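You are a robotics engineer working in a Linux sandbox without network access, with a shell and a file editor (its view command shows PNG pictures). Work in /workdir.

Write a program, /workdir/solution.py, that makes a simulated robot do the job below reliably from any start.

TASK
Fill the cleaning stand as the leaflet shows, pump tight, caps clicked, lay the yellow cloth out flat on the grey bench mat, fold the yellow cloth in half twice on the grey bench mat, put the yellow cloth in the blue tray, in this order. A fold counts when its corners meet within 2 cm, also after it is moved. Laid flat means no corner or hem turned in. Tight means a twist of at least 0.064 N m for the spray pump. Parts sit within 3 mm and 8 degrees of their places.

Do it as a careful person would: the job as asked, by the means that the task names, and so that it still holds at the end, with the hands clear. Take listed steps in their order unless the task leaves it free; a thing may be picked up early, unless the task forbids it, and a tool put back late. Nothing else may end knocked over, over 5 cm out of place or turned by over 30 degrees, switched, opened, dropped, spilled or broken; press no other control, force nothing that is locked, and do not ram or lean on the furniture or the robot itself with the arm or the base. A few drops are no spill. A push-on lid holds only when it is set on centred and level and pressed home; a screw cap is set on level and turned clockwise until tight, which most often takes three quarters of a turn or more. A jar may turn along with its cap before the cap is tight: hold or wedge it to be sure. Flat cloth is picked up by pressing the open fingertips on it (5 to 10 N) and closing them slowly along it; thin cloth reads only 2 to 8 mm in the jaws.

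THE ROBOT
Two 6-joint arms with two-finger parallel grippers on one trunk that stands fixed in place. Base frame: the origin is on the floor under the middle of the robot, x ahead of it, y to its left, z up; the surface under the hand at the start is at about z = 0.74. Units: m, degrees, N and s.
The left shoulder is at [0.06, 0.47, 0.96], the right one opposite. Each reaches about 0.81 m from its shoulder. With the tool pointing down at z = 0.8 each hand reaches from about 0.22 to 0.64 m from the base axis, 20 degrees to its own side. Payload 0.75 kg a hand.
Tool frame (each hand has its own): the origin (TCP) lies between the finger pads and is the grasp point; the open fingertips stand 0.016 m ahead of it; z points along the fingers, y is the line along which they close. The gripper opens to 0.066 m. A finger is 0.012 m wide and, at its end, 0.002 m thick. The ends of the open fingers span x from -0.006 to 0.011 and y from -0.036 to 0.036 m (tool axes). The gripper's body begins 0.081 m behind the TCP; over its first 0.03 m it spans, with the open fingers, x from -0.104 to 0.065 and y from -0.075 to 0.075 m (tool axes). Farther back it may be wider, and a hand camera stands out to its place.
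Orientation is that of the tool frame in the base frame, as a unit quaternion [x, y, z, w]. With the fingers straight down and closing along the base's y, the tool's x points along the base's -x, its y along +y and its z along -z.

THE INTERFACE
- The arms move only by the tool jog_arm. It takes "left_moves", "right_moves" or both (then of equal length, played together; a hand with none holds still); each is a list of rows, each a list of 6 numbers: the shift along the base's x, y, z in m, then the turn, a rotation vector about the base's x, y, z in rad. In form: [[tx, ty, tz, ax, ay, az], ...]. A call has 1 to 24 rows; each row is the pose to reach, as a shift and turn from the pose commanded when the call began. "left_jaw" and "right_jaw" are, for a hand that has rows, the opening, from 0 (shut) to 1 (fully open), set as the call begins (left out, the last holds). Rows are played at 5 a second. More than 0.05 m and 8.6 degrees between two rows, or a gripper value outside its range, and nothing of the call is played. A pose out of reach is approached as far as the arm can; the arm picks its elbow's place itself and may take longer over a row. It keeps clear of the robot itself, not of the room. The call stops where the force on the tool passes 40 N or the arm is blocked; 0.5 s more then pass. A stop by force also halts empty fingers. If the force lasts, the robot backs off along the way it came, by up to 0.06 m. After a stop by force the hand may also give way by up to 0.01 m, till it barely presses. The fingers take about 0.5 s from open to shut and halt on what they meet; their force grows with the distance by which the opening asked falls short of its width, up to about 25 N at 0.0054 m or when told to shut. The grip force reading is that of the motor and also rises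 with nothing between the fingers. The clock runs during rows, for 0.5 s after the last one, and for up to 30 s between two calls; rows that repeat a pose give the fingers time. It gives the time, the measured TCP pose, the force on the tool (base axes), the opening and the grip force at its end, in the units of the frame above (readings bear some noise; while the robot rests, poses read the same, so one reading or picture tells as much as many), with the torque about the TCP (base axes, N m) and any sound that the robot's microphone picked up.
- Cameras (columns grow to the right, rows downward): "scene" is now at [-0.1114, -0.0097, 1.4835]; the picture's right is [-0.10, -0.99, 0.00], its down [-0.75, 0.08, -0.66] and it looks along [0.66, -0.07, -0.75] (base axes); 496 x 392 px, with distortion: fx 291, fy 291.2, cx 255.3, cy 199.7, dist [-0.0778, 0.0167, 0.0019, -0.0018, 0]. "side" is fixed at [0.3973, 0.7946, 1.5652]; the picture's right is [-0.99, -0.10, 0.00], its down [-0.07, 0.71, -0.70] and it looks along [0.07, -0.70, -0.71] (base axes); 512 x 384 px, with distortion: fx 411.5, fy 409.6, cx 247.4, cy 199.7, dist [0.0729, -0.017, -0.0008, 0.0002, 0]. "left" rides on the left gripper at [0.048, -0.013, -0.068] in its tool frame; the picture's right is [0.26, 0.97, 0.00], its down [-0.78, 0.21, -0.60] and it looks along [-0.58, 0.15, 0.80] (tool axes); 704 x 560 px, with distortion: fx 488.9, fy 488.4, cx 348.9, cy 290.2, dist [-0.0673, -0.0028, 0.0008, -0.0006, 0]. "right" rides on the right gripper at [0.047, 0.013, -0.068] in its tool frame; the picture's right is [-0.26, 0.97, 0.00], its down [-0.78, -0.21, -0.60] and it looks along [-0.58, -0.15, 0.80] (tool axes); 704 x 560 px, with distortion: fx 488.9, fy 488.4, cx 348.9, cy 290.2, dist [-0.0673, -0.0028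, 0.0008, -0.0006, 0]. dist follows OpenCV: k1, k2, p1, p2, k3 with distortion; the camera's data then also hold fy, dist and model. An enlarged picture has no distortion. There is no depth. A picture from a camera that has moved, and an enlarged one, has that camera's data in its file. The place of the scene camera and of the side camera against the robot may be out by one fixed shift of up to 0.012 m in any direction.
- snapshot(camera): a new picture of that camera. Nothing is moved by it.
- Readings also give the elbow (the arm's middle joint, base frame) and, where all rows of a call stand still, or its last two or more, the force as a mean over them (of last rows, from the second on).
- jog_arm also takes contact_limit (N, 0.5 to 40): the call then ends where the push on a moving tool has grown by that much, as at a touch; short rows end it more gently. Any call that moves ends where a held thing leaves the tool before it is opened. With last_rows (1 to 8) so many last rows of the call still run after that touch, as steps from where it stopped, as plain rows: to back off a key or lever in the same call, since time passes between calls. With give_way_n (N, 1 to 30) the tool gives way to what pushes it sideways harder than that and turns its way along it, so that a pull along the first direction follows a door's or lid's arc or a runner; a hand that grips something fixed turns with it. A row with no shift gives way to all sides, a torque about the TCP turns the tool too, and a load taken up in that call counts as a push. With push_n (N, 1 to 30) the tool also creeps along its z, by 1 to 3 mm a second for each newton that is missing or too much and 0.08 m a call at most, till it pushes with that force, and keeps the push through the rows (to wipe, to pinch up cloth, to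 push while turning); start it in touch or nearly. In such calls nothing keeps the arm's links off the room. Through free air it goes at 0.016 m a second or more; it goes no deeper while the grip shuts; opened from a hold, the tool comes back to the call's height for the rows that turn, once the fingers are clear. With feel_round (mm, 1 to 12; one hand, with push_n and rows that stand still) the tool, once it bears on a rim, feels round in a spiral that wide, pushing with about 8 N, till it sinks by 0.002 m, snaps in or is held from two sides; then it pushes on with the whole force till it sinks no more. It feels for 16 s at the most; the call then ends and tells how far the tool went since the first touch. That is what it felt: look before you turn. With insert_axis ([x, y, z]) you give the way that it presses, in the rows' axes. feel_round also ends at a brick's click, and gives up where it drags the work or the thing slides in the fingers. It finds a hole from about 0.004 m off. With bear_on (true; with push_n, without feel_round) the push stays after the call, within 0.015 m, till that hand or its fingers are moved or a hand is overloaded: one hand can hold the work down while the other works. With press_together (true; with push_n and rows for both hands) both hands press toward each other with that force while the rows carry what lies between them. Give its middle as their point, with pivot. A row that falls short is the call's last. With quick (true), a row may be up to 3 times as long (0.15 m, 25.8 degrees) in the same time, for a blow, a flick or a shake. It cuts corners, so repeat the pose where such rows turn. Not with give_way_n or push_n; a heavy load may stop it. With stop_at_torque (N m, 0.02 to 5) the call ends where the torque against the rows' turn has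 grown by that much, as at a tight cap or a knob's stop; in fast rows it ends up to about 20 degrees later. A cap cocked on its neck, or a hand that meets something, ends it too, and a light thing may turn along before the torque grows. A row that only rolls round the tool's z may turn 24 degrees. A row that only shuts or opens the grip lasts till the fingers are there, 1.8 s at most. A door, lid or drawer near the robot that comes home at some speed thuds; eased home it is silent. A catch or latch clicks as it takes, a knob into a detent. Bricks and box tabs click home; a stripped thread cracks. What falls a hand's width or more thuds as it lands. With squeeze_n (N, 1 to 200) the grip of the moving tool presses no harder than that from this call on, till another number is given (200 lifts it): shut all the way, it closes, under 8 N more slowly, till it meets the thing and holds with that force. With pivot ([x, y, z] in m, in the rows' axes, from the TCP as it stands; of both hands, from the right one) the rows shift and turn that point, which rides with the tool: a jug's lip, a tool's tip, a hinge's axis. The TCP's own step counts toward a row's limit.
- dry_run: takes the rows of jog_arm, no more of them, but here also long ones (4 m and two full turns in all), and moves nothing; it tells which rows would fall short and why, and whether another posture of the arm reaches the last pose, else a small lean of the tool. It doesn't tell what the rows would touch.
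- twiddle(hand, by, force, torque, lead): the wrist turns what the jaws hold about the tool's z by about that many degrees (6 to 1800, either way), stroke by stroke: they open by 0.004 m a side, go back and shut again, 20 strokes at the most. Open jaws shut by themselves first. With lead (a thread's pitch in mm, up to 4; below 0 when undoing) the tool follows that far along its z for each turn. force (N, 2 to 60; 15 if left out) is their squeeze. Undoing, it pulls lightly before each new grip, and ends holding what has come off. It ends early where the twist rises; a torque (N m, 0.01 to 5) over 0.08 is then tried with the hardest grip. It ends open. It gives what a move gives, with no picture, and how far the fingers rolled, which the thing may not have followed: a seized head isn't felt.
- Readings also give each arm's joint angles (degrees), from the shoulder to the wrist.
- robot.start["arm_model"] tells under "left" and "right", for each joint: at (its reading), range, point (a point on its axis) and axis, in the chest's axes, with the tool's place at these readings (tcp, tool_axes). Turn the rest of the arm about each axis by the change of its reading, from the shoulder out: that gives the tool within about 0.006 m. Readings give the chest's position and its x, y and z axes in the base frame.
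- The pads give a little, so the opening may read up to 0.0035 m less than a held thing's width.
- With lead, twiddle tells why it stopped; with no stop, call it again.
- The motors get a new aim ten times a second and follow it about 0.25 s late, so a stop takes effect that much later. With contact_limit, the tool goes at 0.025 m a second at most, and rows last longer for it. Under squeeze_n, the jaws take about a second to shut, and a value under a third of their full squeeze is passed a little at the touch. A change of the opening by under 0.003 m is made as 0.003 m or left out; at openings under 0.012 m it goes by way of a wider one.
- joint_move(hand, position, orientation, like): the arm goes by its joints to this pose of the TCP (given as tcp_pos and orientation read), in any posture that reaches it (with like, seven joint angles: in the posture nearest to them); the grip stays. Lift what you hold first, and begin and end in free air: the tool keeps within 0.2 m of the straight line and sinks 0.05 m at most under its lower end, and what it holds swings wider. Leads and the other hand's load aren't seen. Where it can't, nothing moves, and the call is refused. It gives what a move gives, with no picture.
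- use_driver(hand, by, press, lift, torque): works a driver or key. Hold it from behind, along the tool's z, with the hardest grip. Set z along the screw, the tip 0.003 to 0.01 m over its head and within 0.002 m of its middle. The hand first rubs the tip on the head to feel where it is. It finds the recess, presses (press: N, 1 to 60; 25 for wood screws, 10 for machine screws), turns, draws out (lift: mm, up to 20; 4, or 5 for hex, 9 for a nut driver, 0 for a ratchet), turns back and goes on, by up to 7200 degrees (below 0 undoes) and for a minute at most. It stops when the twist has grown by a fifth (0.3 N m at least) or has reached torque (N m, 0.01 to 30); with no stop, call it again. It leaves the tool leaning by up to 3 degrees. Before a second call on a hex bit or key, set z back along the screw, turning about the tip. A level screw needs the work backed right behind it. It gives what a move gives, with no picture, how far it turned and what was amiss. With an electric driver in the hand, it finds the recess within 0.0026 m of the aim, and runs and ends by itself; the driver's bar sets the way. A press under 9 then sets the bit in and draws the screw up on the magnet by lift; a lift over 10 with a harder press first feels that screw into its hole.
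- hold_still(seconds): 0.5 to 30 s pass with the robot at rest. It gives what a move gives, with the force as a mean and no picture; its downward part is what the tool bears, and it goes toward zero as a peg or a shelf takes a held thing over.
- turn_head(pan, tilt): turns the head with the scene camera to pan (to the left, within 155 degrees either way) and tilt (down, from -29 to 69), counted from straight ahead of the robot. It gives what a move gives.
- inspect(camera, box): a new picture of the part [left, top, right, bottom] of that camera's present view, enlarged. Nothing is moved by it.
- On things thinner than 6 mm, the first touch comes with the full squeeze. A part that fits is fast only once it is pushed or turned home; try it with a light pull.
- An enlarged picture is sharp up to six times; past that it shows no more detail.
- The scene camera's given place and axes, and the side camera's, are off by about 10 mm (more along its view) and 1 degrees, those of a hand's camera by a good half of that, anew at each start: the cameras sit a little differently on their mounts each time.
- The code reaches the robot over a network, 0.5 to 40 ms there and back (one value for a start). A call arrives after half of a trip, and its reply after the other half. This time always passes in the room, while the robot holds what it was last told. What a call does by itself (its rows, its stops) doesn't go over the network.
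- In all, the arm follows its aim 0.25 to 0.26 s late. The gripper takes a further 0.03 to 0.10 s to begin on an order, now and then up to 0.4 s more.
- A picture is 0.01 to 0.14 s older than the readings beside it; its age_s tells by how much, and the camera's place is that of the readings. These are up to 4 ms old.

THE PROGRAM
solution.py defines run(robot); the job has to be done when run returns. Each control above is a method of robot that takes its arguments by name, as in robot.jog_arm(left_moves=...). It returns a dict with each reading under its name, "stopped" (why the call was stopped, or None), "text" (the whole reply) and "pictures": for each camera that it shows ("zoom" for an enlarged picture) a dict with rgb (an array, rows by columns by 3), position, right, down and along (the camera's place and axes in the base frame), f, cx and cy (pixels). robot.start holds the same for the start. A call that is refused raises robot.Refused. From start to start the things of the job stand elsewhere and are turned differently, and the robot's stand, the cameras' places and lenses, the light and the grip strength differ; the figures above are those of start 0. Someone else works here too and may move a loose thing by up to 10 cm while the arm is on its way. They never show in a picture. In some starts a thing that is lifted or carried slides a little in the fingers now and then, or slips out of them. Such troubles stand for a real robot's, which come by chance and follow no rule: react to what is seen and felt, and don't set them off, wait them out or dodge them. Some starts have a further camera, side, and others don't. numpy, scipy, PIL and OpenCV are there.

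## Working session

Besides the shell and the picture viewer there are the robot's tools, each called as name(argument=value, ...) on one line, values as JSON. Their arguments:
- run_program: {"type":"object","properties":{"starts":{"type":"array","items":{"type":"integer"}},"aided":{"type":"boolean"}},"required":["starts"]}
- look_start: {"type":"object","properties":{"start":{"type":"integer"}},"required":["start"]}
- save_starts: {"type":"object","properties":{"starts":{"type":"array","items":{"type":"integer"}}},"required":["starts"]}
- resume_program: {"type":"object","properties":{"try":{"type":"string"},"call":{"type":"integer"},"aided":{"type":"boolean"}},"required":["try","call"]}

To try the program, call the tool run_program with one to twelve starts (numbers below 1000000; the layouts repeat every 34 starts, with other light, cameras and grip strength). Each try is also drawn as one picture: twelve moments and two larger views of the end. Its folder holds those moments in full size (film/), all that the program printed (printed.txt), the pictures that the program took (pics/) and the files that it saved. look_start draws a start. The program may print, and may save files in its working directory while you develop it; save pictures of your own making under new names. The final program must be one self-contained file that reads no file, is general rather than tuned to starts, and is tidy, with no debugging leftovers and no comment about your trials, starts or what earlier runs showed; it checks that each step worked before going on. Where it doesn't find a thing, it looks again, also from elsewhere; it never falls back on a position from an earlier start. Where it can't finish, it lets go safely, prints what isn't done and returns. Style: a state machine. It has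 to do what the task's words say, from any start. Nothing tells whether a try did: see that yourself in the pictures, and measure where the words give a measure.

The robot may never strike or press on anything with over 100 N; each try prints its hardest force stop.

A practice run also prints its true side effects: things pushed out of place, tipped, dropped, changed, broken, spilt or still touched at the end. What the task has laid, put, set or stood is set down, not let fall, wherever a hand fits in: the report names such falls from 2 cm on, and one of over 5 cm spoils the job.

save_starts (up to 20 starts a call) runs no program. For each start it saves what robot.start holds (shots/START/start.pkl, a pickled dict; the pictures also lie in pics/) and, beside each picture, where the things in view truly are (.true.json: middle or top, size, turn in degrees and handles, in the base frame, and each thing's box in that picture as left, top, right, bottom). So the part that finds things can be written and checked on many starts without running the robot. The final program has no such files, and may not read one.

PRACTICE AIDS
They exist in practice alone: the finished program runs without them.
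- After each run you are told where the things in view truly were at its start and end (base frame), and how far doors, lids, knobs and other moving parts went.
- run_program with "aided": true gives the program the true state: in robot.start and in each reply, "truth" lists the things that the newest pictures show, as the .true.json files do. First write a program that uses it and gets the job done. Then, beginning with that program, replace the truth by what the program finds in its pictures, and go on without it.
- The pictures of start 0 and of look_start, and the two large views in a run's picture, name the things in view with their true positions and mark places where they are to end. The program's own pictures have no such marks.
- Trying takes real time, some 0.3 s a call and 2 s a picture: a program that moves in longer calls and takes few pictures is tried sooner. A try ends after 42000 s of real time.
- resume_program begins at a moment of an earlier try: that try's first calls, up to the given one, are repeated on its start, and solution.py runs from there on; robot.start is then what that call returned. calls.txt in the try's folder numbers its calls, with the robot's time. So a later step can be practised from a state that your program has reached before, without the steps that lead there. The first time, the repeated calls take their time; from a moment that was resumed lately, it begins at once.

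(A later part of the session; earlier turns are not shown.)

View /workdir/runs/009_start18/film.png

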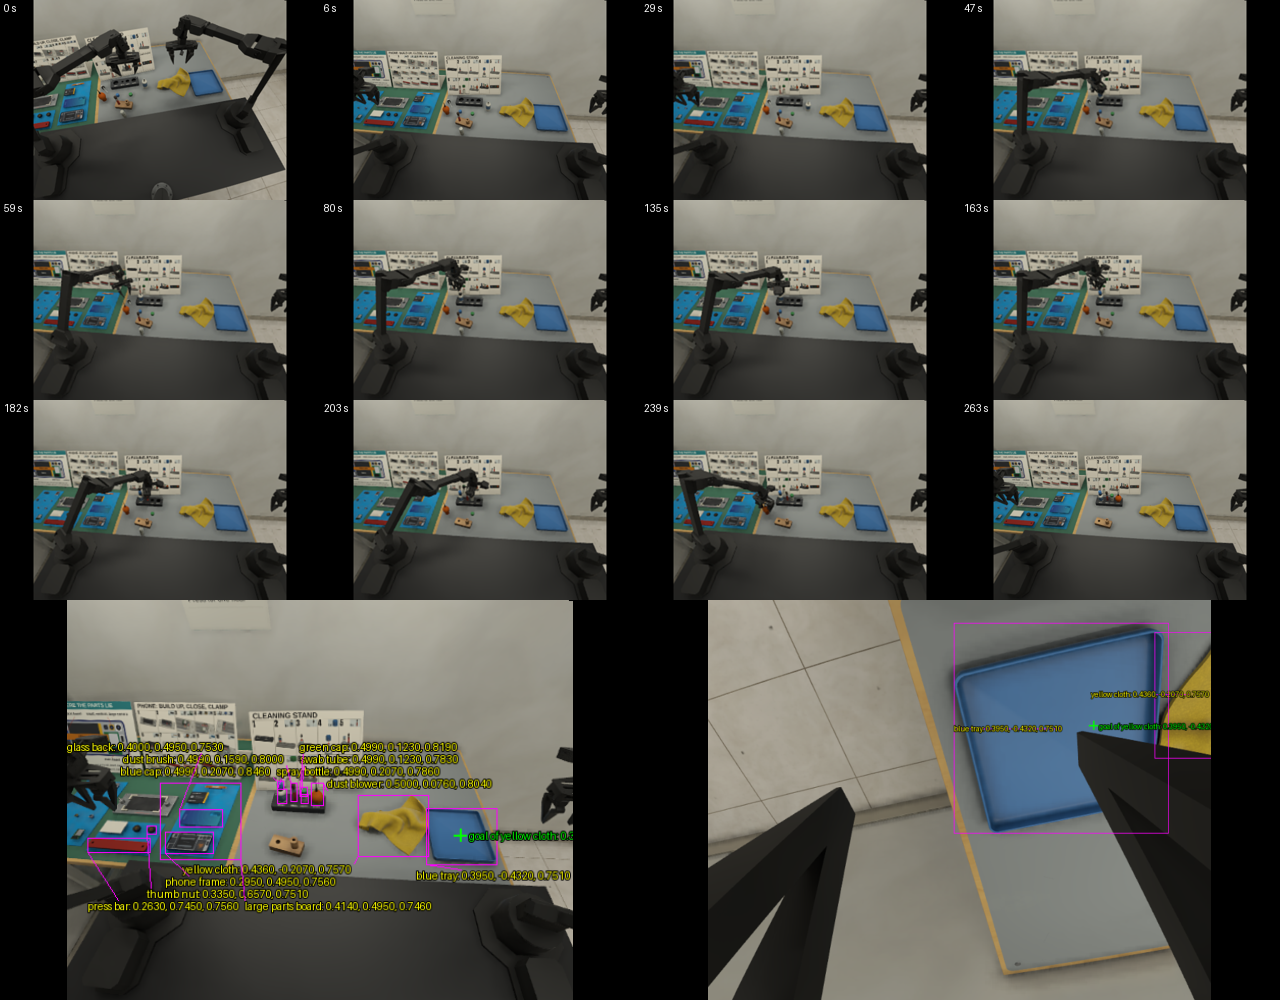

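```bash
cd /workdir/runs; for s in 0 1 4 7 15 17; do echo == $s; grep -v "found\|   at \|settled\|lag" 009_start$s/notes.txt | cut -c1-220 | head -48; done
```

```text
== 0
[24 27s] cal [-1.38  0.27 -0.22  4.9  -1.18 -0.65] [ 2.05  3.06 -0.16] [-0.26  0.   -0.4   1.78 -2.02 -3.61] [-0.66  1.08  0.84] [  0.53 -14.61 -22.55] [ 0.6  -0.54  0.05]
[24 27s] missing set()
[24 27s] PLAN spray bottle left True cost 0 tilt [0, 0] q [-19.1   39.38  93.23  -0.08  47.38   4.96] [-16.21  66.8   39.32  -0.    73.88  -4.21] 0.0s
[26 36s]   hover spray bottle 0.7966101694915254 0.015561391 [-0.15 -0.27  0.34]
[26 36s] TROUBLE the spray bottle is not where it was
[29 39s] PLAN spray bottle left True cost 0 tilt [0, 0] q [-19.14  39.38  93.32  -0.03  47.28   4.88] [-16.21  66.8   39.32  -0.    73.88  -4.21] 0.0s
[31 42s]   hover spray bottle 0.8143459915611815 0.031200944 [-0.14 -0.22  0.57]
[31 42s] TROUBLE the spray bottle is not where it was
[34 45s] PLAN spray pump left True cost 76 tilt [36, 62] q [ -49.59   57.96   73.76   45.89   55.63 -141.25] [-38.13  64.71  61.26  40.53 102.81  36.56] 0.2s
[36 48s]   hover spray pump 0.7699530516431925 1.0 [-0.47 -0.8  -1.71]
[42 54s]   width 21.1 22.4
[46 61s]   base 0.8450363196125908
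[46 61s]   sight 0.7821229050279329 0.859504132231405 [ 0.07 -0.05  0.09] [-0.17  0.05 -0.14]
[46 61s]   in hand 0.7399103139013453 [-1.16  0.04  2.13] 0.8853778922704667
[51 65s]   foot err [-1.08  0.99 -3.84]
[56 70s]   collar err [ 0.35  0.73 -1.8 ]
[61 73s]   mounted spray pump 0.30409356725146197 0.6666667 [0.02 0.1  1.97] 1.545823302012524
[61 73s]   TRUTH ([0.448, 0.33, 0.804], 0, -100.0, [0.76, 0.848]) ([0.448, 0.33, 0.781], 0, -1.0, [0.74, 0.822])
[61 73s] SCREW lean 0 [-18.95  34.64  92.35   0.    53.01   5.05]
[63 77s]   hover spray pump 0.42105263157894735 0.0 [ 0.21 -0.23 -0.33]
[63 77s] TROUBLE the spray pump is not where it was
[66 79s] PLAN blue cap left True cost 1 tilt [0, 0] q [-40.28  64.82  50.35   0.02  64.84  -4.29] [-18.95  33.05  90.95   0.    56.01   5.05] 0.0s
[68 83s]   hover blue cap 0.9327731092436975 0.6379096 [-0.31 -0.43  0.17]
[70 86s]   width 21.1 22.0
[74 89s]   base 0.30268199233716475
[74 89s]   sight 0.423728813559322 0.3660130718954248 [-0.02  0.19  0.02] [ 0.43 -1.    0.31]
[74 89s]   in hand 0.7339449541284404 [ 0.96 -0.08 -0.42] 0.5640644691712381
[79 94s]   foot err [-0.74  0.2  -2.37]
[81 96s]   < jog_arm  | heard: snap
[85 99s]   mounted blue cap 0.8878048780487805 0.65583825 [ 0.75 -0.22  4.83] 0.21715373636524063
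[85 99s]   TRUTH ([0.446, 0.332, 0.842], 0, -129.0, [0.831, 0.853]) ([0.446, 0.332, 0.804], 0, -99.0, [0.76, 0.848])
[85 99s] PLAN dust brush left True cost 6 tilt [5, 5] q [-17.65  22.3  118.94   0.82  33.82  -6.31] [-20.71  65.17  40.05  -0.31  69.79   3.38] 0.0s
[87 101s]   hover dust brush 0.9104477611940298 0.92138124 [-0.41 -0.17  0.48]
[93 107s]   width 12.9 13.4
[97 113s]   sight 0.85 0.9657387580299786 [-0.2  -0.26 -0.61] [ 0.12 -0.17  0.1 ]
[97 113s]   in hand 0.9274193548387096 [-0.76 -0.15  0.19] 0.7949087472357659
[102 117s]   foot err [-0.79  0.33 -4.23]
[108 122s]   mounted dust brush 0.9306930693069307 0.98238724 [0.25 0.13 1.08] 0.29947396949608557
[108 122s]   TRUTH ([0.599, 0.259, 0.8], 0, -99.0, [0.745, 0.855]) None
[108 122s] PLAN swab tube left True cost 31 tilt [5, 5] q [-51.83  57.8   57.11   0.36  60.04  -3.99] [-22.76  72.98  26.2   -4.47  78.45  62.05] 0.2s
[110 126s]   hover swab tube 0.6740331491712708 0.5 [-0.7  -0.11  0.3 ]
[112 130s]   width 22.8 24.4
[116 134s]   sight 0.7241379310344828 0.9664429530201343 [-0.48 -0.01  0.13] [-0.14 -0.77 -0.17]
[116 134s]   in hand 0.628140703517588 [-0.08 -0.26 -0.71] 0.581450512595122
[120 137s]   foot err [-0.28 -0.49 -5.52]
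[126 142s]   mounted swab tube 0.7372881355932204 0.5 [-0.28 -0.29 -0.65] 0.3006641145318545
[126 142s]   TRUTH ([0.599, 0.223, 0.783], 0, -36.0, [0.745, 0.82]) None
[126 142s] PLAN green cap left True cost 33 tilt [10, 10] q [-31.24  43.2   95.4   14.94  38.45 -78.72] [-21.16  67.93  31.55  -9.16  76.09  64.7 ] 0.4s
== 1
[24 27s] cal [-1.59  0.31 -0.11  4.59 -2.05  2.  ] [ 3.24 -1.16 -6.13] [ 0.92  0.3  -0.62 -2.17 -1.45  0.34] [ 3.18 -1.92 -5.44] [  1.44 -14.67  -2.11] [ 0.26 -0.17 -0.5 ]
[24 27s] missing set()
[24 27s] PLAN spray bottle left True cost 0 tilt [0, 0] q [-57.71  45.8   81.3    0.02  52.81   2.28] [-12.51  54.07  64.44  -0.    61.49  -0.51] 0.0s
[26 38s]   hover spray bottle 0.8170212765957446 0.20754844 [-0.32  1.56  1.4 ]
[26 38s] TROUBLE the spray bottle is not where it was
[29 42s] PLAN spray bottle left True cost 0 tilt [0, 0] q [-57.83  45.63  81.43  -0.04  52.89   2.2 ] [-12.51  54.07  64.44  -0.    61.49  -0.51] 0.0s
[31 45s]   hover spray bottle 0.8143459915611815 0.25670037 [0.91 1.68 0.93]
[33 49s]   width 33.0 33.6
[37 53s]   sight 0.803680981595092 0.9436936936936937 [-0.63 -0.87 -0.09] [-0.03  0.05 -0.02]
[37 53s]   in hand 0.8763636363636363 [-0.84  0.09 -0.2 ] 0.271724161818518
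[42 57s]   foot err [-0.15 -1.   -2.41]
[43 73s]   < jog_arm stopped in row 2 (left hand): it sank and bears again, or is held from two sides; the commanded pose is now the measured one | the left tool went since the first touch: [-0.0009, -0.0005, -0.0098] / 
[48 76s]   mounted spray bottle 0.85 0.71859986 [-1.13 -0.37  1.81] 0.2390168756741312
[48 76s]   TRUTH ([0.549, 0.356, 0.786], 0, -162.0, [0.745, 0.827]) None
[48 76s] PLAN spray pump left False cost 78 tilt [15, 16] q [-24.06  47.89  87.07  19.98  47.62  73.04] [-47.59  55.08  72.38 -17.13  59.92 -58.  ] 11.7s
[50 92s]   hover spray pump 0.8240740740740741 1.0 [-0.23 -1.24 -1.25]
[53 96s]   width 21.4 22.4
[57 104s]   in hand 0.8641304347826086 [-0.4   0.97  0.35] 0.802773055759917
[61 108s]   relay 0.7582938388625592 ([0.346, 0.09, 0.751], 90, -71.0, [0.737, 0.764])
[61 108s] PLAN spray pump left True cost 29 tilt [40, 54] q [ -70.83   54.85   82.76   51.12   55.41 -125.01] [-30.63  67.95  47.8   47.42  92.77  55.06] 0.1s
[63 110s]   hover spray pump 0.7058823529411765 1.0 [-0.95 -1.09 -2.11]
[67 115s]   width 21.0 22.4
[71 120s]   base 0.7311178247734139
[71 120s]   sight 0.8450704225352113 0.8492462311557789 [ 0.25 -0.23  0.13] [-0.88  0.95 -0.7 ]
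[71 120s]   in hand 0.7841726618705036 [0.66 0.49 3.48] 2.560866296775104
[76 125s]   foot err [-0.78  1.17 -6.77]
[81 129s]   collar err [ 0.14 -0.53 -2.45]
[82 147s]   < jog_arm  | the left tool went since the first touch: [-0.0019, -0.0003, -0.0008]
[87 150s]   mounted spray pump 0.8766233766233766 0.86844915 [0.62 0.71 4.88] 0.24618173756867637
[87 150s]   TRUTH ([0.549, 0.357, 0.809], 0, -112.0, [0.765, 0.853]) ([0.549, 0.357, 0.786], 0, -161.0, [0.745, 0.827])
[87 150s] SCREW lean 0 [-12.63  49.86  63.26  -0.    66.88  -0.63]
[89 154s]   hover spray pump 0.8758169934640523 0.8587627 [ 0.73  0.05 -1.16]
[91 156s]   width 21.0 22.4
[92 240s]   < twiddle the twist at the wrist rose to the torque asked for | fingers rolled: 204.0 / strokes: 5 / stopped: the twist at the wrist rose to the torque asked for
[93 240s]   TRUTH ([0.549, 0.356, 0.808], 0, 47.0, [0.764, 0.852]) ([0.549, 0.356, 0.786], 0, 145.0, [0.745, 0.827])
[94 316s]   < twiddle the arm has no room for the strokes | fingers rolled: 2.0 / strokes: 3 / stopped: the arm has no room for the strokes
[95 316s]   TRUTH ([0.549, 0.355, 0.808], 1, 45.0, [0.764, 0.852]) ([0.549, 0.356, 0.786], 1, 143.0, [0.745, 0.828])
[100 319s]   mounted spray pump 0.7796610169491526 0.5 [0.31 0.29 3.08] 0.8932991148745288
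[100 319s] PLAN blue cap left True cost 2 tilt [0, 0] q [-13.64  28.74 124.29   0.02  26.97 -37.66] [-12.57  48.86  61.89  -0.    69.25  -0.57] 0.0s
[100 319s] TROUBLE the left hand finds no clear route
[100 319s] Traceback (most recent call last):
  File "solution.py", line 1816, in exp
    mount(c,b,F,name)
    ~~~~~^^^^^^^^^^^^
  File "solution.py", line 1777, in mount
    mid=tr.place.tool*tr.grip.held; F.pick(tr); h=F.hand
                                    ~~~~~~^^^^
  File "solution.py", line 1690, in pick
== 4
[24 28s] Traceback (most recent call last):
  File "solution.py", line 1830, in run
    try: exp(TAP)
         ~~~^^^^^
  File "solution.py", line 1812, in exp
    c,b=begin(robot); F=Fitter(b)
        ~~~~~^^^^^^^
  File "<string>", line 9, in begin
  File "solution.py", line 1377, in survey
    raise Trouble(f"the {name} is not in sight")
<run_path>.Trouble: the tray is not in sight

[24 28s] END wall 84 cpu 7
== 7
[24 28s] cal [-1.18  0.08  0.19  3.62  0.47  0.94] [ 0.93 -4.85  8.59] [-0.07 -0.12 -0.08  0.16  1.46 -2.64] [-1.98 -2.04  1.65] [ -9.42 -12.47 -10.01] [-1.    0.61 -0.97]
[24 28s] missing set()
[24 28s] PLAN spray bottle left True cost 0 tilt [0, 0] q [-34.9   46.52  79.83  -0.27  53.6    1.26] [-28.37  63.32  46.42  -0.    70.26  -4.37] 0.0s
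[26 38s]   hover spray bottle 0.890295358649789 0.30963424 [-0.68  0.44  0.94]
[32 45s]   width 32.599999999999994 33.6
[36 48s]   sight 0.8957055214723927 0.967391304347826 [-1.12  0.84  0.24] [ 0.33 -0.95  0.24]
[36 48s]   in hand 0.9053030303030303 [-0.55 -0.1   0.58] 0.25375707266211645
[41 52s]   foot err [ 0.44 -0.61 -6.62]
[42 65s]   < jog_arm stopped in row 2 (left hand): it sank and bears again, or is held from two sides; the commanded pose is now the measured one | the left tool went since the first touch: [0.0011, -0.0004, -0.0071] / s
[47 68s]   mounted spray bottle 0.6607669616519174 0.6601524 [-0.04 -0.28  2.77] 0.1972268376594274
[47 68s]   TRUTH ([0.549, 0.206, 0.786], 0, -48.0, [0.745, 0.827]) None
[47 68s] PLAN spray pump left True cost 63 tilt [25, 70] q [-61.34  78.47  26.98  23.24  83.94  65.75] [ -49.09   70.45   52.49   69.42   84.91 -123.27] 0.2s
[50 75s]   hover spray pump 0.9278846153846154 0.90308684 [ 0.34  0.98 -1.66]
[52 78s]   width 21.6 22.4
[57 86s]   base 0.0
[57 86s]   sight 0.0 0.0 [0. 0. 0.] [0. 0. 0.]
[57 86s]   in hand 0.7379679144385026 [-0.86  0.09  0.34] 0.21399319952475182
[62 90s]   foot err [-0.07  0.37 -5.34]
[67 94s]   collar err [ 0.48 -0.15 -3.18]
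[68 103s]   < jog_arm stopped in row 2 (left hand): it sank and bears again, or is held from two sides; the commanded pose is now the measured one | the left tool went since the first touch: [-0.0009, 0.0002, -0.0078] / 
[73 106s]   mounted spray pump 0.7320754716981132 0.5 [-0.37  0.28  3.11] 0.39590008362191664
[73 106s]   TRUTH ([0.549, 0.207, 0.809], 0, -143.0, [0.765, 0.853]) ([0.549, 0.207, 0.786], 0, -49.0, [0.745, 0.827])
[73 106s] SCREW lean 0 [-28.39  59.17  45.91  -0.    74.91  -4.39]
[75 110s]   hover spray pump 0.8758169934640523 0.5 [ 1.48 -0.16 -0.63]
[77 114s]   width 21.4 22.4
[78 144s]   < twiddle the arm has no room for the strokes | fingers rolled: 163.0 / strokes: 5 / stopped: the arm has no room for the strokes
[79 144s]   TRUTH ([0.548, 0.204, 0.808], 3, 57.0, [0.764, 0.853]) ([0.548, 0.205, 0.787], 3, -62.0, [0.745, 0.829])
[80 170s]   < twiddle the arm has no room for the strokes | fingers rolled: 3.0 / strokes: 3 / stopped: the arm has no room for the strokes
[81 170s]   TRUTH ([0.548, 0.203, 0.809], 4, 55.0, [0.764, 0.853]) ([0.548, 0.205, 0.787], 4, -62.0, [0.744, 0.829])
[86 173s]   mounted spray pump 0.717607973421927 0.5664507 [-0.1   0.5   2.35] 0.9782091192275175
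[86 173s] PLAN blue cap left True cost 21 tilt [15, 15] q [-55.1   75.92  29.2   -1.45  59.95   5.47] [-28.71  47.33  65.89   1.55  51.84  -5.51] 0.1s
[86 173s] TROUBLE the left hand finds no clear route
[86 173s] Traceback (most recent call last):
  File "solution.py", line 1816, in exp
    mount(c,b,F,name)
    ~~~~~^^^^^^^^^^^^
  File "solution.py", line 1777, in mount
    mid=tr.place.tool*tr.grip.held; F.pick(tr); h=F.hand
                                    ~~~~~~^^^^
  File "solution.py", line 1690, in pick
    self.close_on(grip, self.hover_over(grip, transfer.pick))
                        ~~~~~~~~~~~~~~~^^^^^^^^^^^^^^^^^^^^^
  File "solution.py", line 1654, in hover_over
    self.travel(tool * HOVER, grip.opening(stance.gap))
    ~~~~~~~~~~~^^^^^^^^^^^^^^^^^^^^^^^^^^^^^^^^^^^^^^^^
  File "solution.py", line 1624, in travel
    legs = self.planner.route(self.hand, arm.pose, goal, max(arm.width, width or 0), self.load)
  File "solution.py", line 1594, in route
== 15
[24 28s] cal [ 1.67  0.14  0.01 -4.44  0.28  1.32] [-5.83  1.26  7.83] [-0.15 -0.04  0.18  0.64 -0.19 -1.22] [ 1.06  0.4  14.97] [-5.39  0.21 -9.79] [ 0.51 -0.05  0.32]
[24 28s] missing set()
[24 28s] PLAN spray bottle left True cost 0 tilt [0, 0] q [-42.28  62.46  48.74   0.05  68.82   5.7 ] [-23.65  58.82  55.2    0.    65.97   0.35] 0.0s
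[26 38s]   hover spray bottle 0.8468085106382979 0.52432376 [ 0.1  -0.57 -0.23]
[28 41s]   width 31.9 33.6
[32 45s]   sight 0.686046511627907 0.9671232876712329 [ 0.87 -0.13 -0.74] [-0.42 -0.31 -0.37]
[32 45s]   in hand 0.867704280155642 [-0.48 -0.19  1.05] 0.28926860278141514
[37 49s]   foot err [-0.85  0.25 -5.62]
[38 53s]   < jog_arm stopped in row 2 (left hand): it sank and bears again, or is held from two sides; the commanded pose is now the measured one | the left tool went since the first touch: [0.0002, -0.0001, -0.0192] / s
[43 57s]   mounted spray bottle 0.8869047619047619 0.71924883 [-1.    0.08  1.5 ] 0.9783446491875151
[43 57s]   TRUTH ([0.55, 0.257, 0.786], 0, 51.0, [0.745, 0.827]) None
[43 57s] PLAN spray pump left True cost 60 tilt [25, 70] q [-68.14  77.39  29.16  18.76  89.79  47.59] [ -2.82  72.66  48.23 -65.16  92.03 124.04] 0.1s
[45 61s]   hover spray pump 0.7815533980582524 1.0 [ 0.38 -0.7  -0.67]
[49 67s]   width 21.1 22.4
[53 72s]   base 0.9045226130653267
[53 72s]   sight 0.0 0.8994974874371859 [0. 0. 0.] [-0.01 -0.01 -0.01]
[53 72s]   in hand 0.7071823204419889 [-0.21  0.53  4.41] 1.7308340838397778
[58 76s]   foot err [-1.34 -0.52 -5.68]
[63 81s]   collar err [ 1.09 -0.47 -2.05]
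[64 99s]   < jog_arm  | the left tool went since the first touch: [0.0, 0.0002, -0.0019]
[69 102s]   mounted spray pump 0.8188405797101449 0.5 [0.39 0.08 4.42] 0.5986173700605343
[69 102s]   TRUTH ([0.549, 0.257, 0.809], 0, 89.0, [0.765, 0.853]) ([0.549, 0.257, 0.786], 0, 60.0, [0.745, 0.827])
[69 102s] SCREW lean 0 [-23.7   55.09  53.81   0.    71.09   0.3 ]
[71 106s]   hover spray pump 0.8235294117647058 0.5 [ 1.4   0.04 -0.66]
[73 110s]   width 21.3 22.4
[74 148s]   < twiddle the arm has no room for the strokes | fingers rolled: 157.0 / strokes: 5 / stopped: the arm has no room for the strokes
[75 148s]   TRUTH ([0.549, 0.257, 0.808], 1, -71.0, [0.764, 0.852]) ([0.549, 0.257, 0.786], 1, 49.0, [0.745, 0.827])
[76 180s]   < twiddle the twist at the wrist rose to the torque asked for | fingers rolled: 0.0 / strokes: 2 / stopped: the twist at the wrist rose to the torque asked for
[77 180s]   TRUTH ([0.549, 0.257, 0.808], 0, -70.0, [0.764, 0.852]) ([0.549, 0.257, 0.786], 0, 49.0, [0.745, 0.827])
[82 183s]   mounted spray pump 0.714765100671141 0.59683055 [-0.54  0.4   3.5 ] 0.7581688250480653
[82 183s] PLAN blue cap left True cost 0 tilt [0, 0] q [-38.81  54.64  71.08   0.    54.28  -2.81] [-23.63  54.2   52.16   0.    73.64   0.37] 0.0s
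[82 183s] TROUBLE the left hand finds no clear route
[82 183s] Traceback (most recent call last):
  File "solution.py", line 1816, in exp
    mount(c,b,F,name)
    ~~~~~^^^^^^^^^^^^
  File "solution.py", line 1777, in mount
    mid=tr.place.tool*tr.grip.held; F.pick(tr); h=F.hand
                                    ~~~~~~^^^^
  File "solution.py", line 1690, in pick
    self.close_on(grip, self.hover_over(grip, transfer.pick))
                        ~~~~~~~~~~~~~~~^^^^^^^^^^^^^^^^^^^^^
  File "solution.py", line 1654, in hover_over
    self.travel(tool * HOVER, grip.opening(stance.gap))
    ~~~~~~~~~~~^^^^^^^^^^^^^^^^^^^^^^^^^^^^^^^^^^^^^^^^
  File "solution.py", line 1624, in travel
    legs = self.planner.route(self.hand, arm.pose, goal, max(arm.width, width or 0), self.load)
  File "solution.py", line 1594, in route
== 17
[24 28s] cal [-0.83 -0.11  0.11  2.99  1.24  0.65] [-0.94 -4.5  -1.09] [-0.14  0.   -0.39  0.96  1.36 -2.57] [-5.95  0.52 -0.13] [-6.08  5.67 -3.25] [1.06 0.69 1.12]
[24 28s] missing set()
[24 28s] PLAN spray bottle left True cost 0 tilt [0, 0] q [-20.52  30.19 110.21  -0.05  39.53   3.52] [-23.42  57.85  56.77   0.    65.39   0.58] 0.0s
[26 36s]   hover spray bottle 0.8983050847457628 0.6474408 [-0.42  0.05  0.97]
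[28 40s]   width 32.800000000000004 33.6
[32 43s]   sight 0.8103448275862069 0.9367945823927766 [-0.76  0.08  0.34] [-0.03 -0.69 -0.04]
[32 43s]   in hand 0.8918918918918919 [-0.37 -0.08  0.25] 0.1833115462326997
[37 47s]   foot err [-1.24 -0.04 -6.11]
[38 66s]   < jog_arm  | the left tool went since the first touch: [0.0001, -0.0002, -0.0043]
[43 69s]   mounted spray bottle 0.8636363636363636 0.9338983 [-0.06  0.34  1.9 ] 0.32485924068463023
[43 69s]   TRUTH ([0.549, 0.257, 0.786], 0, 114.0, [0.745, 0.827]) None
[43 69s] PLAN spray pump left True cost 61 tilt [25, 70] q [-54.39  77.42  29.22  21.95  86.12  57.81] [ -2.41  71.42  50.18 -64.92  92.05 124.83] 0.1s
[45 74s]   hover spray pump 0.8853211009174312 1.0 [ 0.65  1.16 -1.45]
[51 80s]   width 21.1 22.4
[55 86s]   base 0.8955223880597015
[55 86s]   sight 0.0 0.8955223880597015 [0. 0. 0.] [-0.03 -0.04 -0.03]
[55 86s]   in hand 0.863013698630137 [-0.62  0.21 -0.12] 0.3943991407261524
[56 87s]   foot err [ 0.43 -0.1  -1.01]
[57 89s]   collar err [-0.31  0.16 -1.49]
[58 107s]   < jog_arm  | the left tool went since the first touch: [-0.0001, -0.0006, -0.0059]
[63 110s]   mounted spray pump 0.6996197718631179 0.5277391 [ 0.36 -0.08  4.71] 0.6883119457289353
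[63 110s]   TRUTH ([0.549, 0.257, 0.809], 1, 62.0, [0.765, 0.853]) ([0.549, 0.257, 0.786], 1, 120.0, [0.745, 0.827])
[63 110s] SCREW lean 0 [-23.48  53.76  55.64   0.    70.6    0.52]
[65 114s]   hover spray pump 0.8758169934640523 0.5 [ 0.98 -0.28 -0.86]
[67 117s]   width 21.5 22.4
[68 188s]   < twiddle  | fingers rolled: 153.0 / strokes: 5
[69 188s]   TRUTH ([0.549, 0.257, 0.808], 0, -91.0, [0.764, 0.852]) ([0.549, 0.257, 0.786], 0, 81.0, [0.745, 0.827])
[70 242s]   < twiddle the force on the tool changed by as much as was asked; the commanded pose is now the measured one | stopped: the force on the tool changed by as much as was asked; the commanded pose is now the meas
[71 242s]   TRUTH ([0.549, 0.256, 0.808], 0, -92.0, [0.764, 0.852]) ([0.549, 0.256, 0.786], 0, 80.0, [0.745, 0.827])
[76 245s]   mounted spray pump 0.7804054054054054 0.544311 [-0.06  0.18  2.84] 1.0748350873813315
[76 245s] PLAN blue cap left True cost 7 tilt [0, 0] q [-38.21  53.79  72.59   0.03  53.61  -2.22] [-23.41  53.1   53.74   0.    73.16   0.59] 0.1s
[76 245s] TROUBLE the left hand finds no clear route
[76 245s] Traceback (most recent call last):
  File "solution.py", line 1816, in exp
    mount(c,b,F,name)
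    ~~~~~^^^^^^^^^^^^
  File "solution.py", line 1777, in mount
    mid=tr.place.tool*tr.grip.held; F.pick(tr); h=F.hand
                                    ~~~~~~^^^^
  File "solution.py", line 1690, in pick
    self.close_on(grip, self.hover_over(grip, transfer.pick))
                        ~~~~~~~~~~~~~~~^^^^^^^^^^^^^^^^^^^^^
  File "solution.py", line 1654, in hover_over
    self.travel(tool * HOVER, grip.opening(stance.gap))
    ~~~~~~~~~~~^^^^^^^^^^^^^^^^^^^^^^^^^^^^^^^^^^^^^^^^
  File "solution.py", line 1624, in travel
    legs = self.planner.route(self.hand, arm.pose, goal, max(arm.width, width or 0), self.load)
  File "solution.py", line 1594, in route
```

```bash
cd /workdir/runs; for s in 2; do echo == $s; grep -v "found\|   at \|settled" 009_start$s/notes.txt | sed 's/lag \[[^]]*\]//' | cut -c1-200 | head -90; done; for s in 9 13; do echo == $s; grep "twiddle\|TRUTH\|PLAN\|TROUBLE\|jog_arm\|mounted" 009_start$s/notes.txt | cut -c1-200; done
```

```text
== 2
[24 29s] cal [ 1.35 -0.4  -0.2  -5.    0.02  1.16] [-5.01  0.49 -0.46] [-0.6  -0.2  -0.01  0.46  1.52 -1.65] [ 2.41 -0.95 -2.93] [-3.61 -1.07  2.13] [0.94 0.04 0.19]
[24 29s] missing set()
[24 29s] PLAN spray bottle left True cost 5 tilt [0, 0] q [-41.25  37.28  96.68   0.23  45.98  -5.41] [-28.91  63.44  45.2    0.    71.35  91.09] 0.1s
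[26 39s]   hover spray bottle 0.7322175732217573 0.27527896 [-0.01 -0.07  0.19]
[32 45s]   width 32.7 33.6
[36 49s]   sight 0.7578947368421053 0.9611872146118722 [ 1.1  -0.19  0.12] [-0.79  0.21 -0.67]
[36 49s]   in hand 0.9282700421940928 [ 0.36  0.05 -0.11] 0.3590319975489422
[37 51s]   over p [547.91 200.78 821.8 ] err [-1.47  0.7  -3.34] [ 0.38  0.11 -0.24]  F [2.6, -1.7, 3.5] T [0.13, 0.31, 0.04] w 0.0327
[41 54s]   foot err [ 0.01 -0.01 -6.1 ]
[42 55s]   mid p [549.65 198.82 809.99] err [ 0.27 -1.26 -3.15] [ 0.09 -0.03 -0.03]  F [-0.2, -0.6, 4.3] T [0.33, 0.3, 0.02] w 0.0323
[43 56s]   in p [549.87 199.23 796.85] err [ 0.49 -0.84 -0.79] [-0.03  0.14  0.01]  F [2.9, -3.5, 12.3] T [0.23, 0.45, 0.0] w 0.0323
[47 58s]   mounted spray bottle 0.9146005509641874 0.93296033 [0.07 0.65 1.11] 1.3069581257414313
[47 58s]   TRUTH ([0.549, 0.207, 0.786], 0, 9.0, [0.745, 0.827]) None
[47 58s] PLAN spray pump left True cost 72 tilt [43, 54] q [ -56.92   35.44  140.42  124.17   40.14 -152.51] [-13.32  49.92  84.06 -79.28  44.7  -60.91] 0.2s
[49 64s]   hover spray pump 0.7882882882882883 1.0 [-1.34  0.17 -0.27]
[55 70s]   width 0.0 22.4
[57 73s] TROUBLE the fingers did not close on the spray pump
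[60 76s] PLAN spray pump left True cost 75 tilt [43, 54] q [ -57.93   35.78  140.17  122.38   40.52 -152.64] [-13.32  49.92  84.06 -79.28  44.7  -60.91] 0.2s
[63 84s]   hover spray pump 0.8642533936651584 1.0 [ 3.11 -0.23 -1.25]
[69 91s]   width 0.8 22.4
[71 93s] TROUBLE the fingers did not close on the spray pump
[74 96s] PLAN blue cap left True cost 10 tilt [10, 10] q [-58.27  70.48  39.03  -0.31  60.49   1.86] [-35.88  24.9  127.52  -0.07  17.58   0.19] 0.1s
[76 100s]   hover blue cap 0.8943089430894309 0.8133364 [ 0.26 -2.1  -0.58]
[81 107s]   width 0.0 22.0
[83 109s] TROUBLE the fingers did not close on the blue cap
[86 114s] PLAN blue cap left True cost 11 tilt [10, 10] q [-57.66  71.32  37.45  -2.78  61.51  15.46] [-35.88  24.9  127.52  -0.07  17.58   0.19] 0.1s
[89 120s]   hover blue cap 0.8991596638655462 0.8745139 [ 0.41  0.03 -0.38]
[92 125s]   width 0.0 22.0
[94 128s] TROUBLE the fingers did not close on the blue cap
[97 132s] PLAN dust brush left True cost 6 tilt [0, 0] q [-44.49  54.17  60.98   0.19  64.81   3.42] [-32.87  70.81  28.15   0.    81.04  15.13] 0.0s
[99 136s]   hover dust brush 0.8939393939393939 0.7108168 [0.79 0.06 0.01]
[103 141s]   width 13.700000000000001 13.4
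[107 144s]   sight 0.7407407407407407 0.9234338747099768 [0.58 0.51 0.04] [-0.45 -0.31 -0.4 ]
[107 144s]   in hand 0.8203883495145631 [-1.32 -1.44 -0.65] 1.6854985050442959
[108 144s]   over p [558.19 158.09 911.89] err [ 5.91  5.26 39.34] [-0.94 -2.08 -0.58]  F [-7.6, 6.3, 0.2] T [-0.24, -0.18, -0.01] w 0.0137
[112 147s]   foot err [ 1.28  0.72 40.45]
[113 148s]   mid p [548.57 154.77 930.16] err [-3.7   1.94 69.62] [-0.35 -1.93 -0.98]  F [-3.5, 3.5, 1.5] T [-0.27, -0.17, -0.05] w 0.0137
[114 149s]   in p [547.77 154.47 933.35] err [-4.5   1.63 88.31] [-0.41 -2.03 -1.14]  F [-0.3, 1.3, -1.0] T [-0.27, -0.17, -0.07] w 0.0137
[118 151s]   mounted dust brush 0.1646090534979424 0.027921697 [-0.01 -0.4  -5.9 ] 1.4142543460738581
[118 151s]   TRUTH ([0.461, 0.194, 0.761], 105, -98.0, [0.738, 0.784]) None
[118 151s] PLAN swab tube left True cost 42 tilt [20, 20] q [-60.2   70.09  34.73   0.13  55.16  -0.25] [-29.78  67.77  37.95 -19.85  67.21  72.83] 0.2s
[120 154s]   hover swab tube 0.7232142857142857 0.50329334 [ 0.85 -3.35 -1.07]
[126 161s]   width 0.0 24.4
[128 164s] TROUBLE the fingers did not close on the swab tube
[132 171s] PLAN swab tube left True cost 58 tilt [30, 30] q [-59.58  72.23  33.51  -0.29  44.26   0.57] [-45.16  71.11  34.22  31.23  72.36 -90.23] 0.4s
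[134 176s]   hover swab tube 0.6513761467889908 0.5 [ 0.23 -1.84 -0.45]
[135 178s]   < jog_arm stopped in row 3 (left hand): the force on the tool passed its limit at 40 N (the readings are from after the stop); the commanded pose is now the measured one | stops so far: 1
[135 178s] TROUBLE the move was stopped: stopped in row 3 (left hand): the force on the tool passed its limit at 40 N (the readings are from after the stop); the commanded pose is now the measured one
[136 178s]   < joint_move  | stops so far: 1, the hardest at 40 N
[137 184s]   < jog_arm  | stops so far: 1, the hardest at 40 N
[138 186s]   < jog_arm  | stops so far: 1, the hardest at 40 N
[140 186s] PLAN green cap left True cost 42 tilt [30, 30] q [-19.75  57.53  71.35 -21.    74.77 146.11] [-59.66  69.81  33.33  -0.23  46.85   0.46] 0.2s
[141 191s]   < jog_arm  | stops so far: 1, the hardest at 40 N
[142 191s]   hover green cap 0.9230769230769231 0.9998417 [-0.93 -0.39 -0.28]
[143 193s]   < jog_arm  | stops so far: 1, the hardest at 40 N
[144 194s]   < jog_arm  | stops so far: 1, the hardest at 40 N
[145 194s]   < jog_arm  | stops so far: 1, the hardest at 40 N
[146 195s]   < jog_arm  | stops so far: 1, the hardest at 40 N
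[147 197s]   < jog_arm  | stops so far: 1, the hardest at 40 N
[147 197s]   width 24.7 25.2
[148 198s]   < jog_arm  | stops so far: 1, the hardest at 40 N
[149 202s]   < jog_arm  | stops so far: 1, the hardest at 40 N
[151 202s]   base 0.39487179487179486
[151 202s]   sight 0.4270833333333333 0.3211009174311927 [-0.07 -0.09 -0.07] [-0.11  0.2  -0.09]
[151 202s]   in hand 0.8961038961038961 [ 0.44  0.02 -0.75] 0.7390873459297009
[152 203s]   < jog_arm  | stops so far: 1, the hardest at 40 N
[152 203s]   over p [ 401.29 -118.17  835.41] err [ 0.1   0.47 -3.33] [ 0.55 -0.03  0.01]  F [2.6, -3.5, 2.9] T [0.28, 0.21, 0.04] w 0.0247
[153 204s]   < jog_arm  | stops so far: 1, the hardest at 40 N
[153 204s]   foot err [ 0.3   0.41 -3.73]
[154 205s]   < jog_arm  | stops so far: 1, the hardest at 40 N
[154 205s]   mid p [ 403.69 -121.34  835.45] err [ 2.49 -2.7   8.7 ] [-0.71 -0.66  0.08]  F [4.7, -6.9, 9.2] T [0.29, 0.07, 0.03] w 0.0247
[155 206s]   < jog_arm  | stops so far: 1, the hardest at 40 N
[155 206s]   in p [ 404.54 -122.85  829.41] err [ 3.35 -4.21  6.66] [-1.75 -1.09  0.21]  F [5.0, -7.2, 12.8] T [0.26, 0.19, 0.01] w 0.0247
[156 207s]   < jog_arm  | stops so far: 1, the hardest at 40 N
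[157 209s]   < jog_arm  | stops so far: 1, the hardest at 40 N
[159 209s]   mounted green cap 0.49740932642487046 1.8111467e-24 [ 0.77  0.27 -3.47] 2.9968968668976053
[159 209s]   TRUTH ([0.169, -0.037, 0.062], 115, 2.0, [0.046, 0.078]) ([0.406, -0.118, 0.778], 0, -98.0, [0.74, 0.815])
[159 209s] PLAN dust blower right True cost 30 tilt [44, 46] q [  61.36   55.25   81.91   85.03   15.02 -101.12] [  51.04   77.11   30.9   -22.72   28.9  -149.29] 0.1s
[160 214s]   < jog_arm  | stops so far: 1, the hardest at 40 N
[161 217s]   < jog_arm  | stops so far: 1, the hardest at 40 N
[162 217s]   hover dust blower 0.6171428571428571 0.60164285 [2.65 1.64 2.24]
[163 219s]   < jog_arm  | stops so far: 1, the hardest at 40 N
[164 221s]   < jog_arm  | stops so far: 1, the hardest at 40 N
[164 221s]   width 40.300000000000004 45.193291582274725
[165 222s]   < jog_arm  | stops so far: 1, the hardest at 40 N
[166 228s]   < jog_arm  | stops so far: 1, the hardest at 40 N
[167 229s]   < jog_arm  | stops so far: 1, the hardest at 40 N
[169 229s]   sight 0.7079646017699115 0.8964497041420119 [0.85 0.81 0.01] [-0.78 -0.72 -0.71]
[169 229s]   in hand 0.7270093457943925 [ 3.36 -0.06  3.8 ] 6.811241992521264
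[170 231s]   < jog_arm  | stops so far: 1, the hardest at 40 N
== 9
[24 28s] PLAN spray bottle left True cost 0 tilt [0, 0] q [-37.66  48.43  75.91   0.01  55.71  -1.66] [-23.91  59.57  53.5    0.    66.93   0.09] 0.0s
[38 51s]   < jog_arm stopped in row 2 (left hand): it sank and bears again, or is held from two sides; the commanded pose is now the measured one | the left tool went since the first touch: [0.0, -0.0
[43 54s]   mounted spray bottle 0.8625730994152047 0.7229263 [-0.65 -0.02  1.45] 0.16668972982673974
[43 54s]   TRUTH ([0.549, 0.257, 0.786], 0, -130.0, [0.745, 0.827]) None
[43 54s] PLAN spray pump left True cost 39 tilt [41, 54] q [   0.39   40.43  118.81 -110.68   29.21  149.62] [ -5.69  66.15  51.28 -52.75  83.24 -60.84] 0.1s
[63 96s]   < jog_arm  | the left tool went since the first touch: [-0.0011, 0.001, -0.0033]
[68 99s]   mounted spray pump 0.8855218855218855 0.5 [ 0.07 -0.81  4.81] 0.23154708625276083
[68 99s]   TRUTH ([0.549, 0.257, 0.809], 0, 69.0, [0.765, 0.853]) ([0.549, 0.257, 0.786], 0, -134.0, [0.745, 0.827])
[77 179s]   < twiddle  | fingers rolled: 243.0 / strokes: 6
[78 179s]   TRUTH ([0.549, 0.257, 0.809], 0, -174.0, [0.765, 0.853]) ([0.549, 0.257, 0.786], 0, 10.0, [0.745, 0.827])
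[79 216s]   < twiddle the arm has no room for the strokes | fingers rolled: 55.0 / strokes: 4 / stopped: the arm has no room for the strokes
[80 216s]   TRUTH ([0.548, 0.255, 0.809], 2, 133.0, [0.765, 0.854]) ([0.549, 0.255, 0.786], 2, -43.0, [0.745, 0.828])
[85 219s]   mounted spray pump 0.7414965986394558 0.5 [-0.09  0.16  4.96] 0.7090368074730009
[85 219s] PLAN blue cap left True cost 2 tilt [0, 0] q [-49.29  72.53  34.79   0.03  72.69  22.7 ] [-23.85  54.94  50.19   0.    74.88   0.15] 0.0s
[100 255s]   < jog_arm  | the left tool went since the first touch: [0.0026, -0.0019, -0.0043]
[105 258s]   mounted blue cap 0.8914027149321267 0.9848816 [ 0.03 -0.02  1.23] 0.5676182214828364
[105 258s]   TRUTH ([0.549, 0.257, 0.848], 0, -40.0, [0.837, 0.859]) ([0.549, 0.257, 0.809], 0, 138.0, [0.765, 0.853])
[105 258s] PLAN dust brush left True cost 3 tilt [0, 0] q [-42.49  27.85 109.4    0.02  42.78   5.49] [-28.72  63.06  44.04   0.    72.9   55.28] 0.0s
[119 291s]   < jog_arm  | the left tool went since the first touch: [-0.001, 0.0023, -0.0023]
[124 294s]   mounted dust brush 0.94140625 0.97863156 [ 0.18 -0.51 -0.43] 0.09790331660430894
[124 294s]   TRUTH ([0.549, 0.209, 0.8], 0, -139.0, [0.745, 0.855]) None
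[124 294s] PLAN swab tube left True cost 9 tilt [0, 0] q [-42.75  64.87  43.11   0.12  72.02   5.21] [-31.9   68.63  34.68   0.    76.69  64.1 ] 0.1s
[137 328s]   < jog_arm  | the left tool went since the first touch: [-0.0022, 0.0005, -0.0011]
[142 331s]   mounted swab tube 0.7083333333333334 0.23777798 [-0.41  0.44 -1.65] 0.3959789939908299
[142 331s]   TRUTH ([0.549, 0.173, 0.783], 0, 22.0, [0.745, 0.82]) None
[142 331s] PLAN green cap left True cost 9 tilt [5, 5] q [-64.14  72.77  34.81   0.4   67.45  -4.28] [-30.38  63.81  39.26  -4.19  74.01  54.67] 0.1s
[155 363s]   < jog_arm  | the left tool went since the first touch: [0.0018, -0.0007, 0.0]
[160 366s]   mounted green cap 0.8373983739837398 0.9840141 [-0.49 -0.14  4.88] 0.279860730038032
[160 366s]   TRUTH ([0.549, 0.173, 0.82], 0, -5.0, [0.812, 0.828]) ([0.549, 0.173, 0.783], 0, 21.0, [0.745, 0.82])
[160 366s] PLAN dust blower left True cost 26 tilt [10, 10] q [-31.79  28.46 114.53   0.94  47.03   3.52] [ -32.5    68.97   35.72   -8.36   69.26 -125.95] 0.1s
[175 388s]   < jog_arm stopped in row 2 (left hand): it sank and bears again, or is held from two sides; the commanded pose is now the measured one | the left tool went since the first touch: [0.0011,
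[180 392s]   mounted dust blower 0.2163265306122449 0.8173155 [ 0.35  0.15 16.06] 0.5427703682955987
[180 392s]   TRUTH ([0.55, 0.138, 0.818], 12, -62.0, [0.753, 0.882]) None
== 13
[24 28s] PLAN spray bottle left True cost 0 tilt [0, 0] q [-29.62  34.57 102.1    0.05  43.28  -5.66] [-23.57  58.01  56.54   0.    65.44   0.43] 0.0s
[38 52s]   < jog_arm stopped in row 2 (left hand): it sank and bears again, or is held from two sides; the commanded pose is now the measured one | the left tool went since the first touch: [-0.0003, 
[43 55s]   mounted spray bottle 0.8070175438596491 0.7669671 [-1.71  0.14  1.75] 1.2468698746889162
[43 55s]   TRUTH ([0.549, 0.257, 0.786], 0, -22.0, [0.745, 0.827]) None
[43 55s] PLAN spray pump left True cost 74 tilt [25, 70] q [-43.38  39.23 109.41  52.55  14.42 102.79] [ -2.69  71.67  49.95 -65.07  91.83 124.74] 0.2s
[62 98s]   < jog_arm  | the left tool went since the first touch: [0.0, -0.0004, -0.0024]
[67 102s]   mounted spray pump 0.7335766423357665 0.5656182 [0.77 0.28 4.15] 1.4376738427975981
[67 102s]   TRUTH ([0.549, 0.257, 0.809], 0, 60.0, [0.765, 0.853]) ([0.549, 0.257, 0.786], 0, -19.0, [0.745, 0.827])
[73 138s]   < twiddle the arm has no room for the strokes | fingers rolled: 164.0 / strokes: 5 / stopped: the arm has no room for the strokes
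[74 138s]   TRUTH ([0.549, 0.256, 0.808], 1, -105.0, [0.764, 0.852]) ([0.549, 0.256, 0.786], 1, -40.0, [0.745, 0.828])
[75 164s]   < twiddle the arm has no room for the strokes | fingers rolled: 34.0 / strokes: 3 / stopped: the arm has no room for the strokes
[76 164s]   TRUTH ([0.549, 0.256, 0.808], 1, -138.0, [0.764, 0.852]) ([0.549, 0.256, 0.786], 1, -71.0, [0.745, 0.827])
[81 167s]   mounted spray pump 0.6711409395973155 0.55992985 [ 0.08 -0.38  3.06] 1.244688376140325
[81 167s] PLAN blue cap left True cost 4 tilt [0, 0] q [-19.19  32.08 116.67   0.02  31.24  88.79] [-23.69  53.53  53.14   0.    73.33   0.31] 0.1s
[92 201s]   < jog_arm  | the left tool went since the first touch: [-0.0014, 0.0006, -0.0023]
[97 205s]   mounted blue cap 0.6517857142857143 0.9935051 [-0.4   0.53  1.24] 0.6555853658694398
[97 205s]   TRUTH ([0.549, 0.257, 0.847], 0, 173.0, [0.836, 0.858]) ([0.549, 0.257, 0.808], 0, -138.0, [0.764, 0.852])
[97 205s] PLAN dust brush left True cost 3 tilt [0, 0] q [-32.65  18.68 124.46   0.03  36.88   3.32] [-28.42  61.32  47.43   0.    71.25  55.58] 0.0s
[111 238s]   < jog_arm  | the left tool went since the first touch: [0.0, 0.0006, -0.0062]
[116 241s]   mounted dust brush 0.8540772532188842 0.9544657 [-0.72  0.52  1.73] 0.4028974936826985
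[116 241s]   TRUTH ([0.549, 0.21, 0.8], 1, -138.0, [0.745, 0.855]) None
[116 241s] PLAN swab tube left True cost 13 tilt [0, 0] q [-52.35  45.7   80.27   0.07  53.96  -4.39] [-31.59  66.77  38.36   0.    74.87  52.41] 0.2s
[130 276s]   < jog_arm  | the left tool went since the first touch: [-0.0004, 0.002, -0.002]
[135 279s]   mounted swab tube 0.7312252964426877 0.24699917 [-0.22  0.47 -0.38] 0.9244537574580401
[135 279s]   TRUTH ([0.549, 0.173, 0.783], 0, -141.0, [0.745, 0.82]) None
[135 279s] PLAN green cap left True cost 22 tilt [10, 10] q [-39.69  75.88  28.9   -7.49  68.21  46.67] [-28.54  59.48  47.86  -8.93  67.2   58.53] 0.2s
[149 300s]   < jog_arm stopped in row 2 (left hand): it sank and bears again, or is held from two sides; the commanded pose is now the measured one | the left tool went since the first touch: [-0.0001
[154 304s]   mounted green cap 0.6684782608695652 0.86341274 [-0.75  0.29  2.92] 0.7853337444885606
[154 304s]   TRUTH ([0.549, 0.173, 0.819], 0, -99.0, [0.811, 0.827]) ([0.549, 0.173, 0.783], 0, -141.0, [0.745, 0.82])
[154 304s] PLAN dust blower left True cost 17 tilt [5, 5] q [-20.9   44.42  84.01   0.35  56.55   2.89] [ -33.58   70.45   32.27   -4.     74.12 -128.59] 0.1s
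[172 333s]   < jog_arm stopped in row 2 (left hand): it sank and bears again, or is held from two sides; the commanded pose is now the measured one | the left tool went since the first touch: [0.0011,
[177 336s]   mounted dust blower 0.7892561983471075 0.90901315 [-0.47  0.15  0.87] 0.3245488409222086
[177 336s]   TRUTH ([0.548, 0.127, 0.804], 0, 129.0, [0.745, 0.863]) None
```

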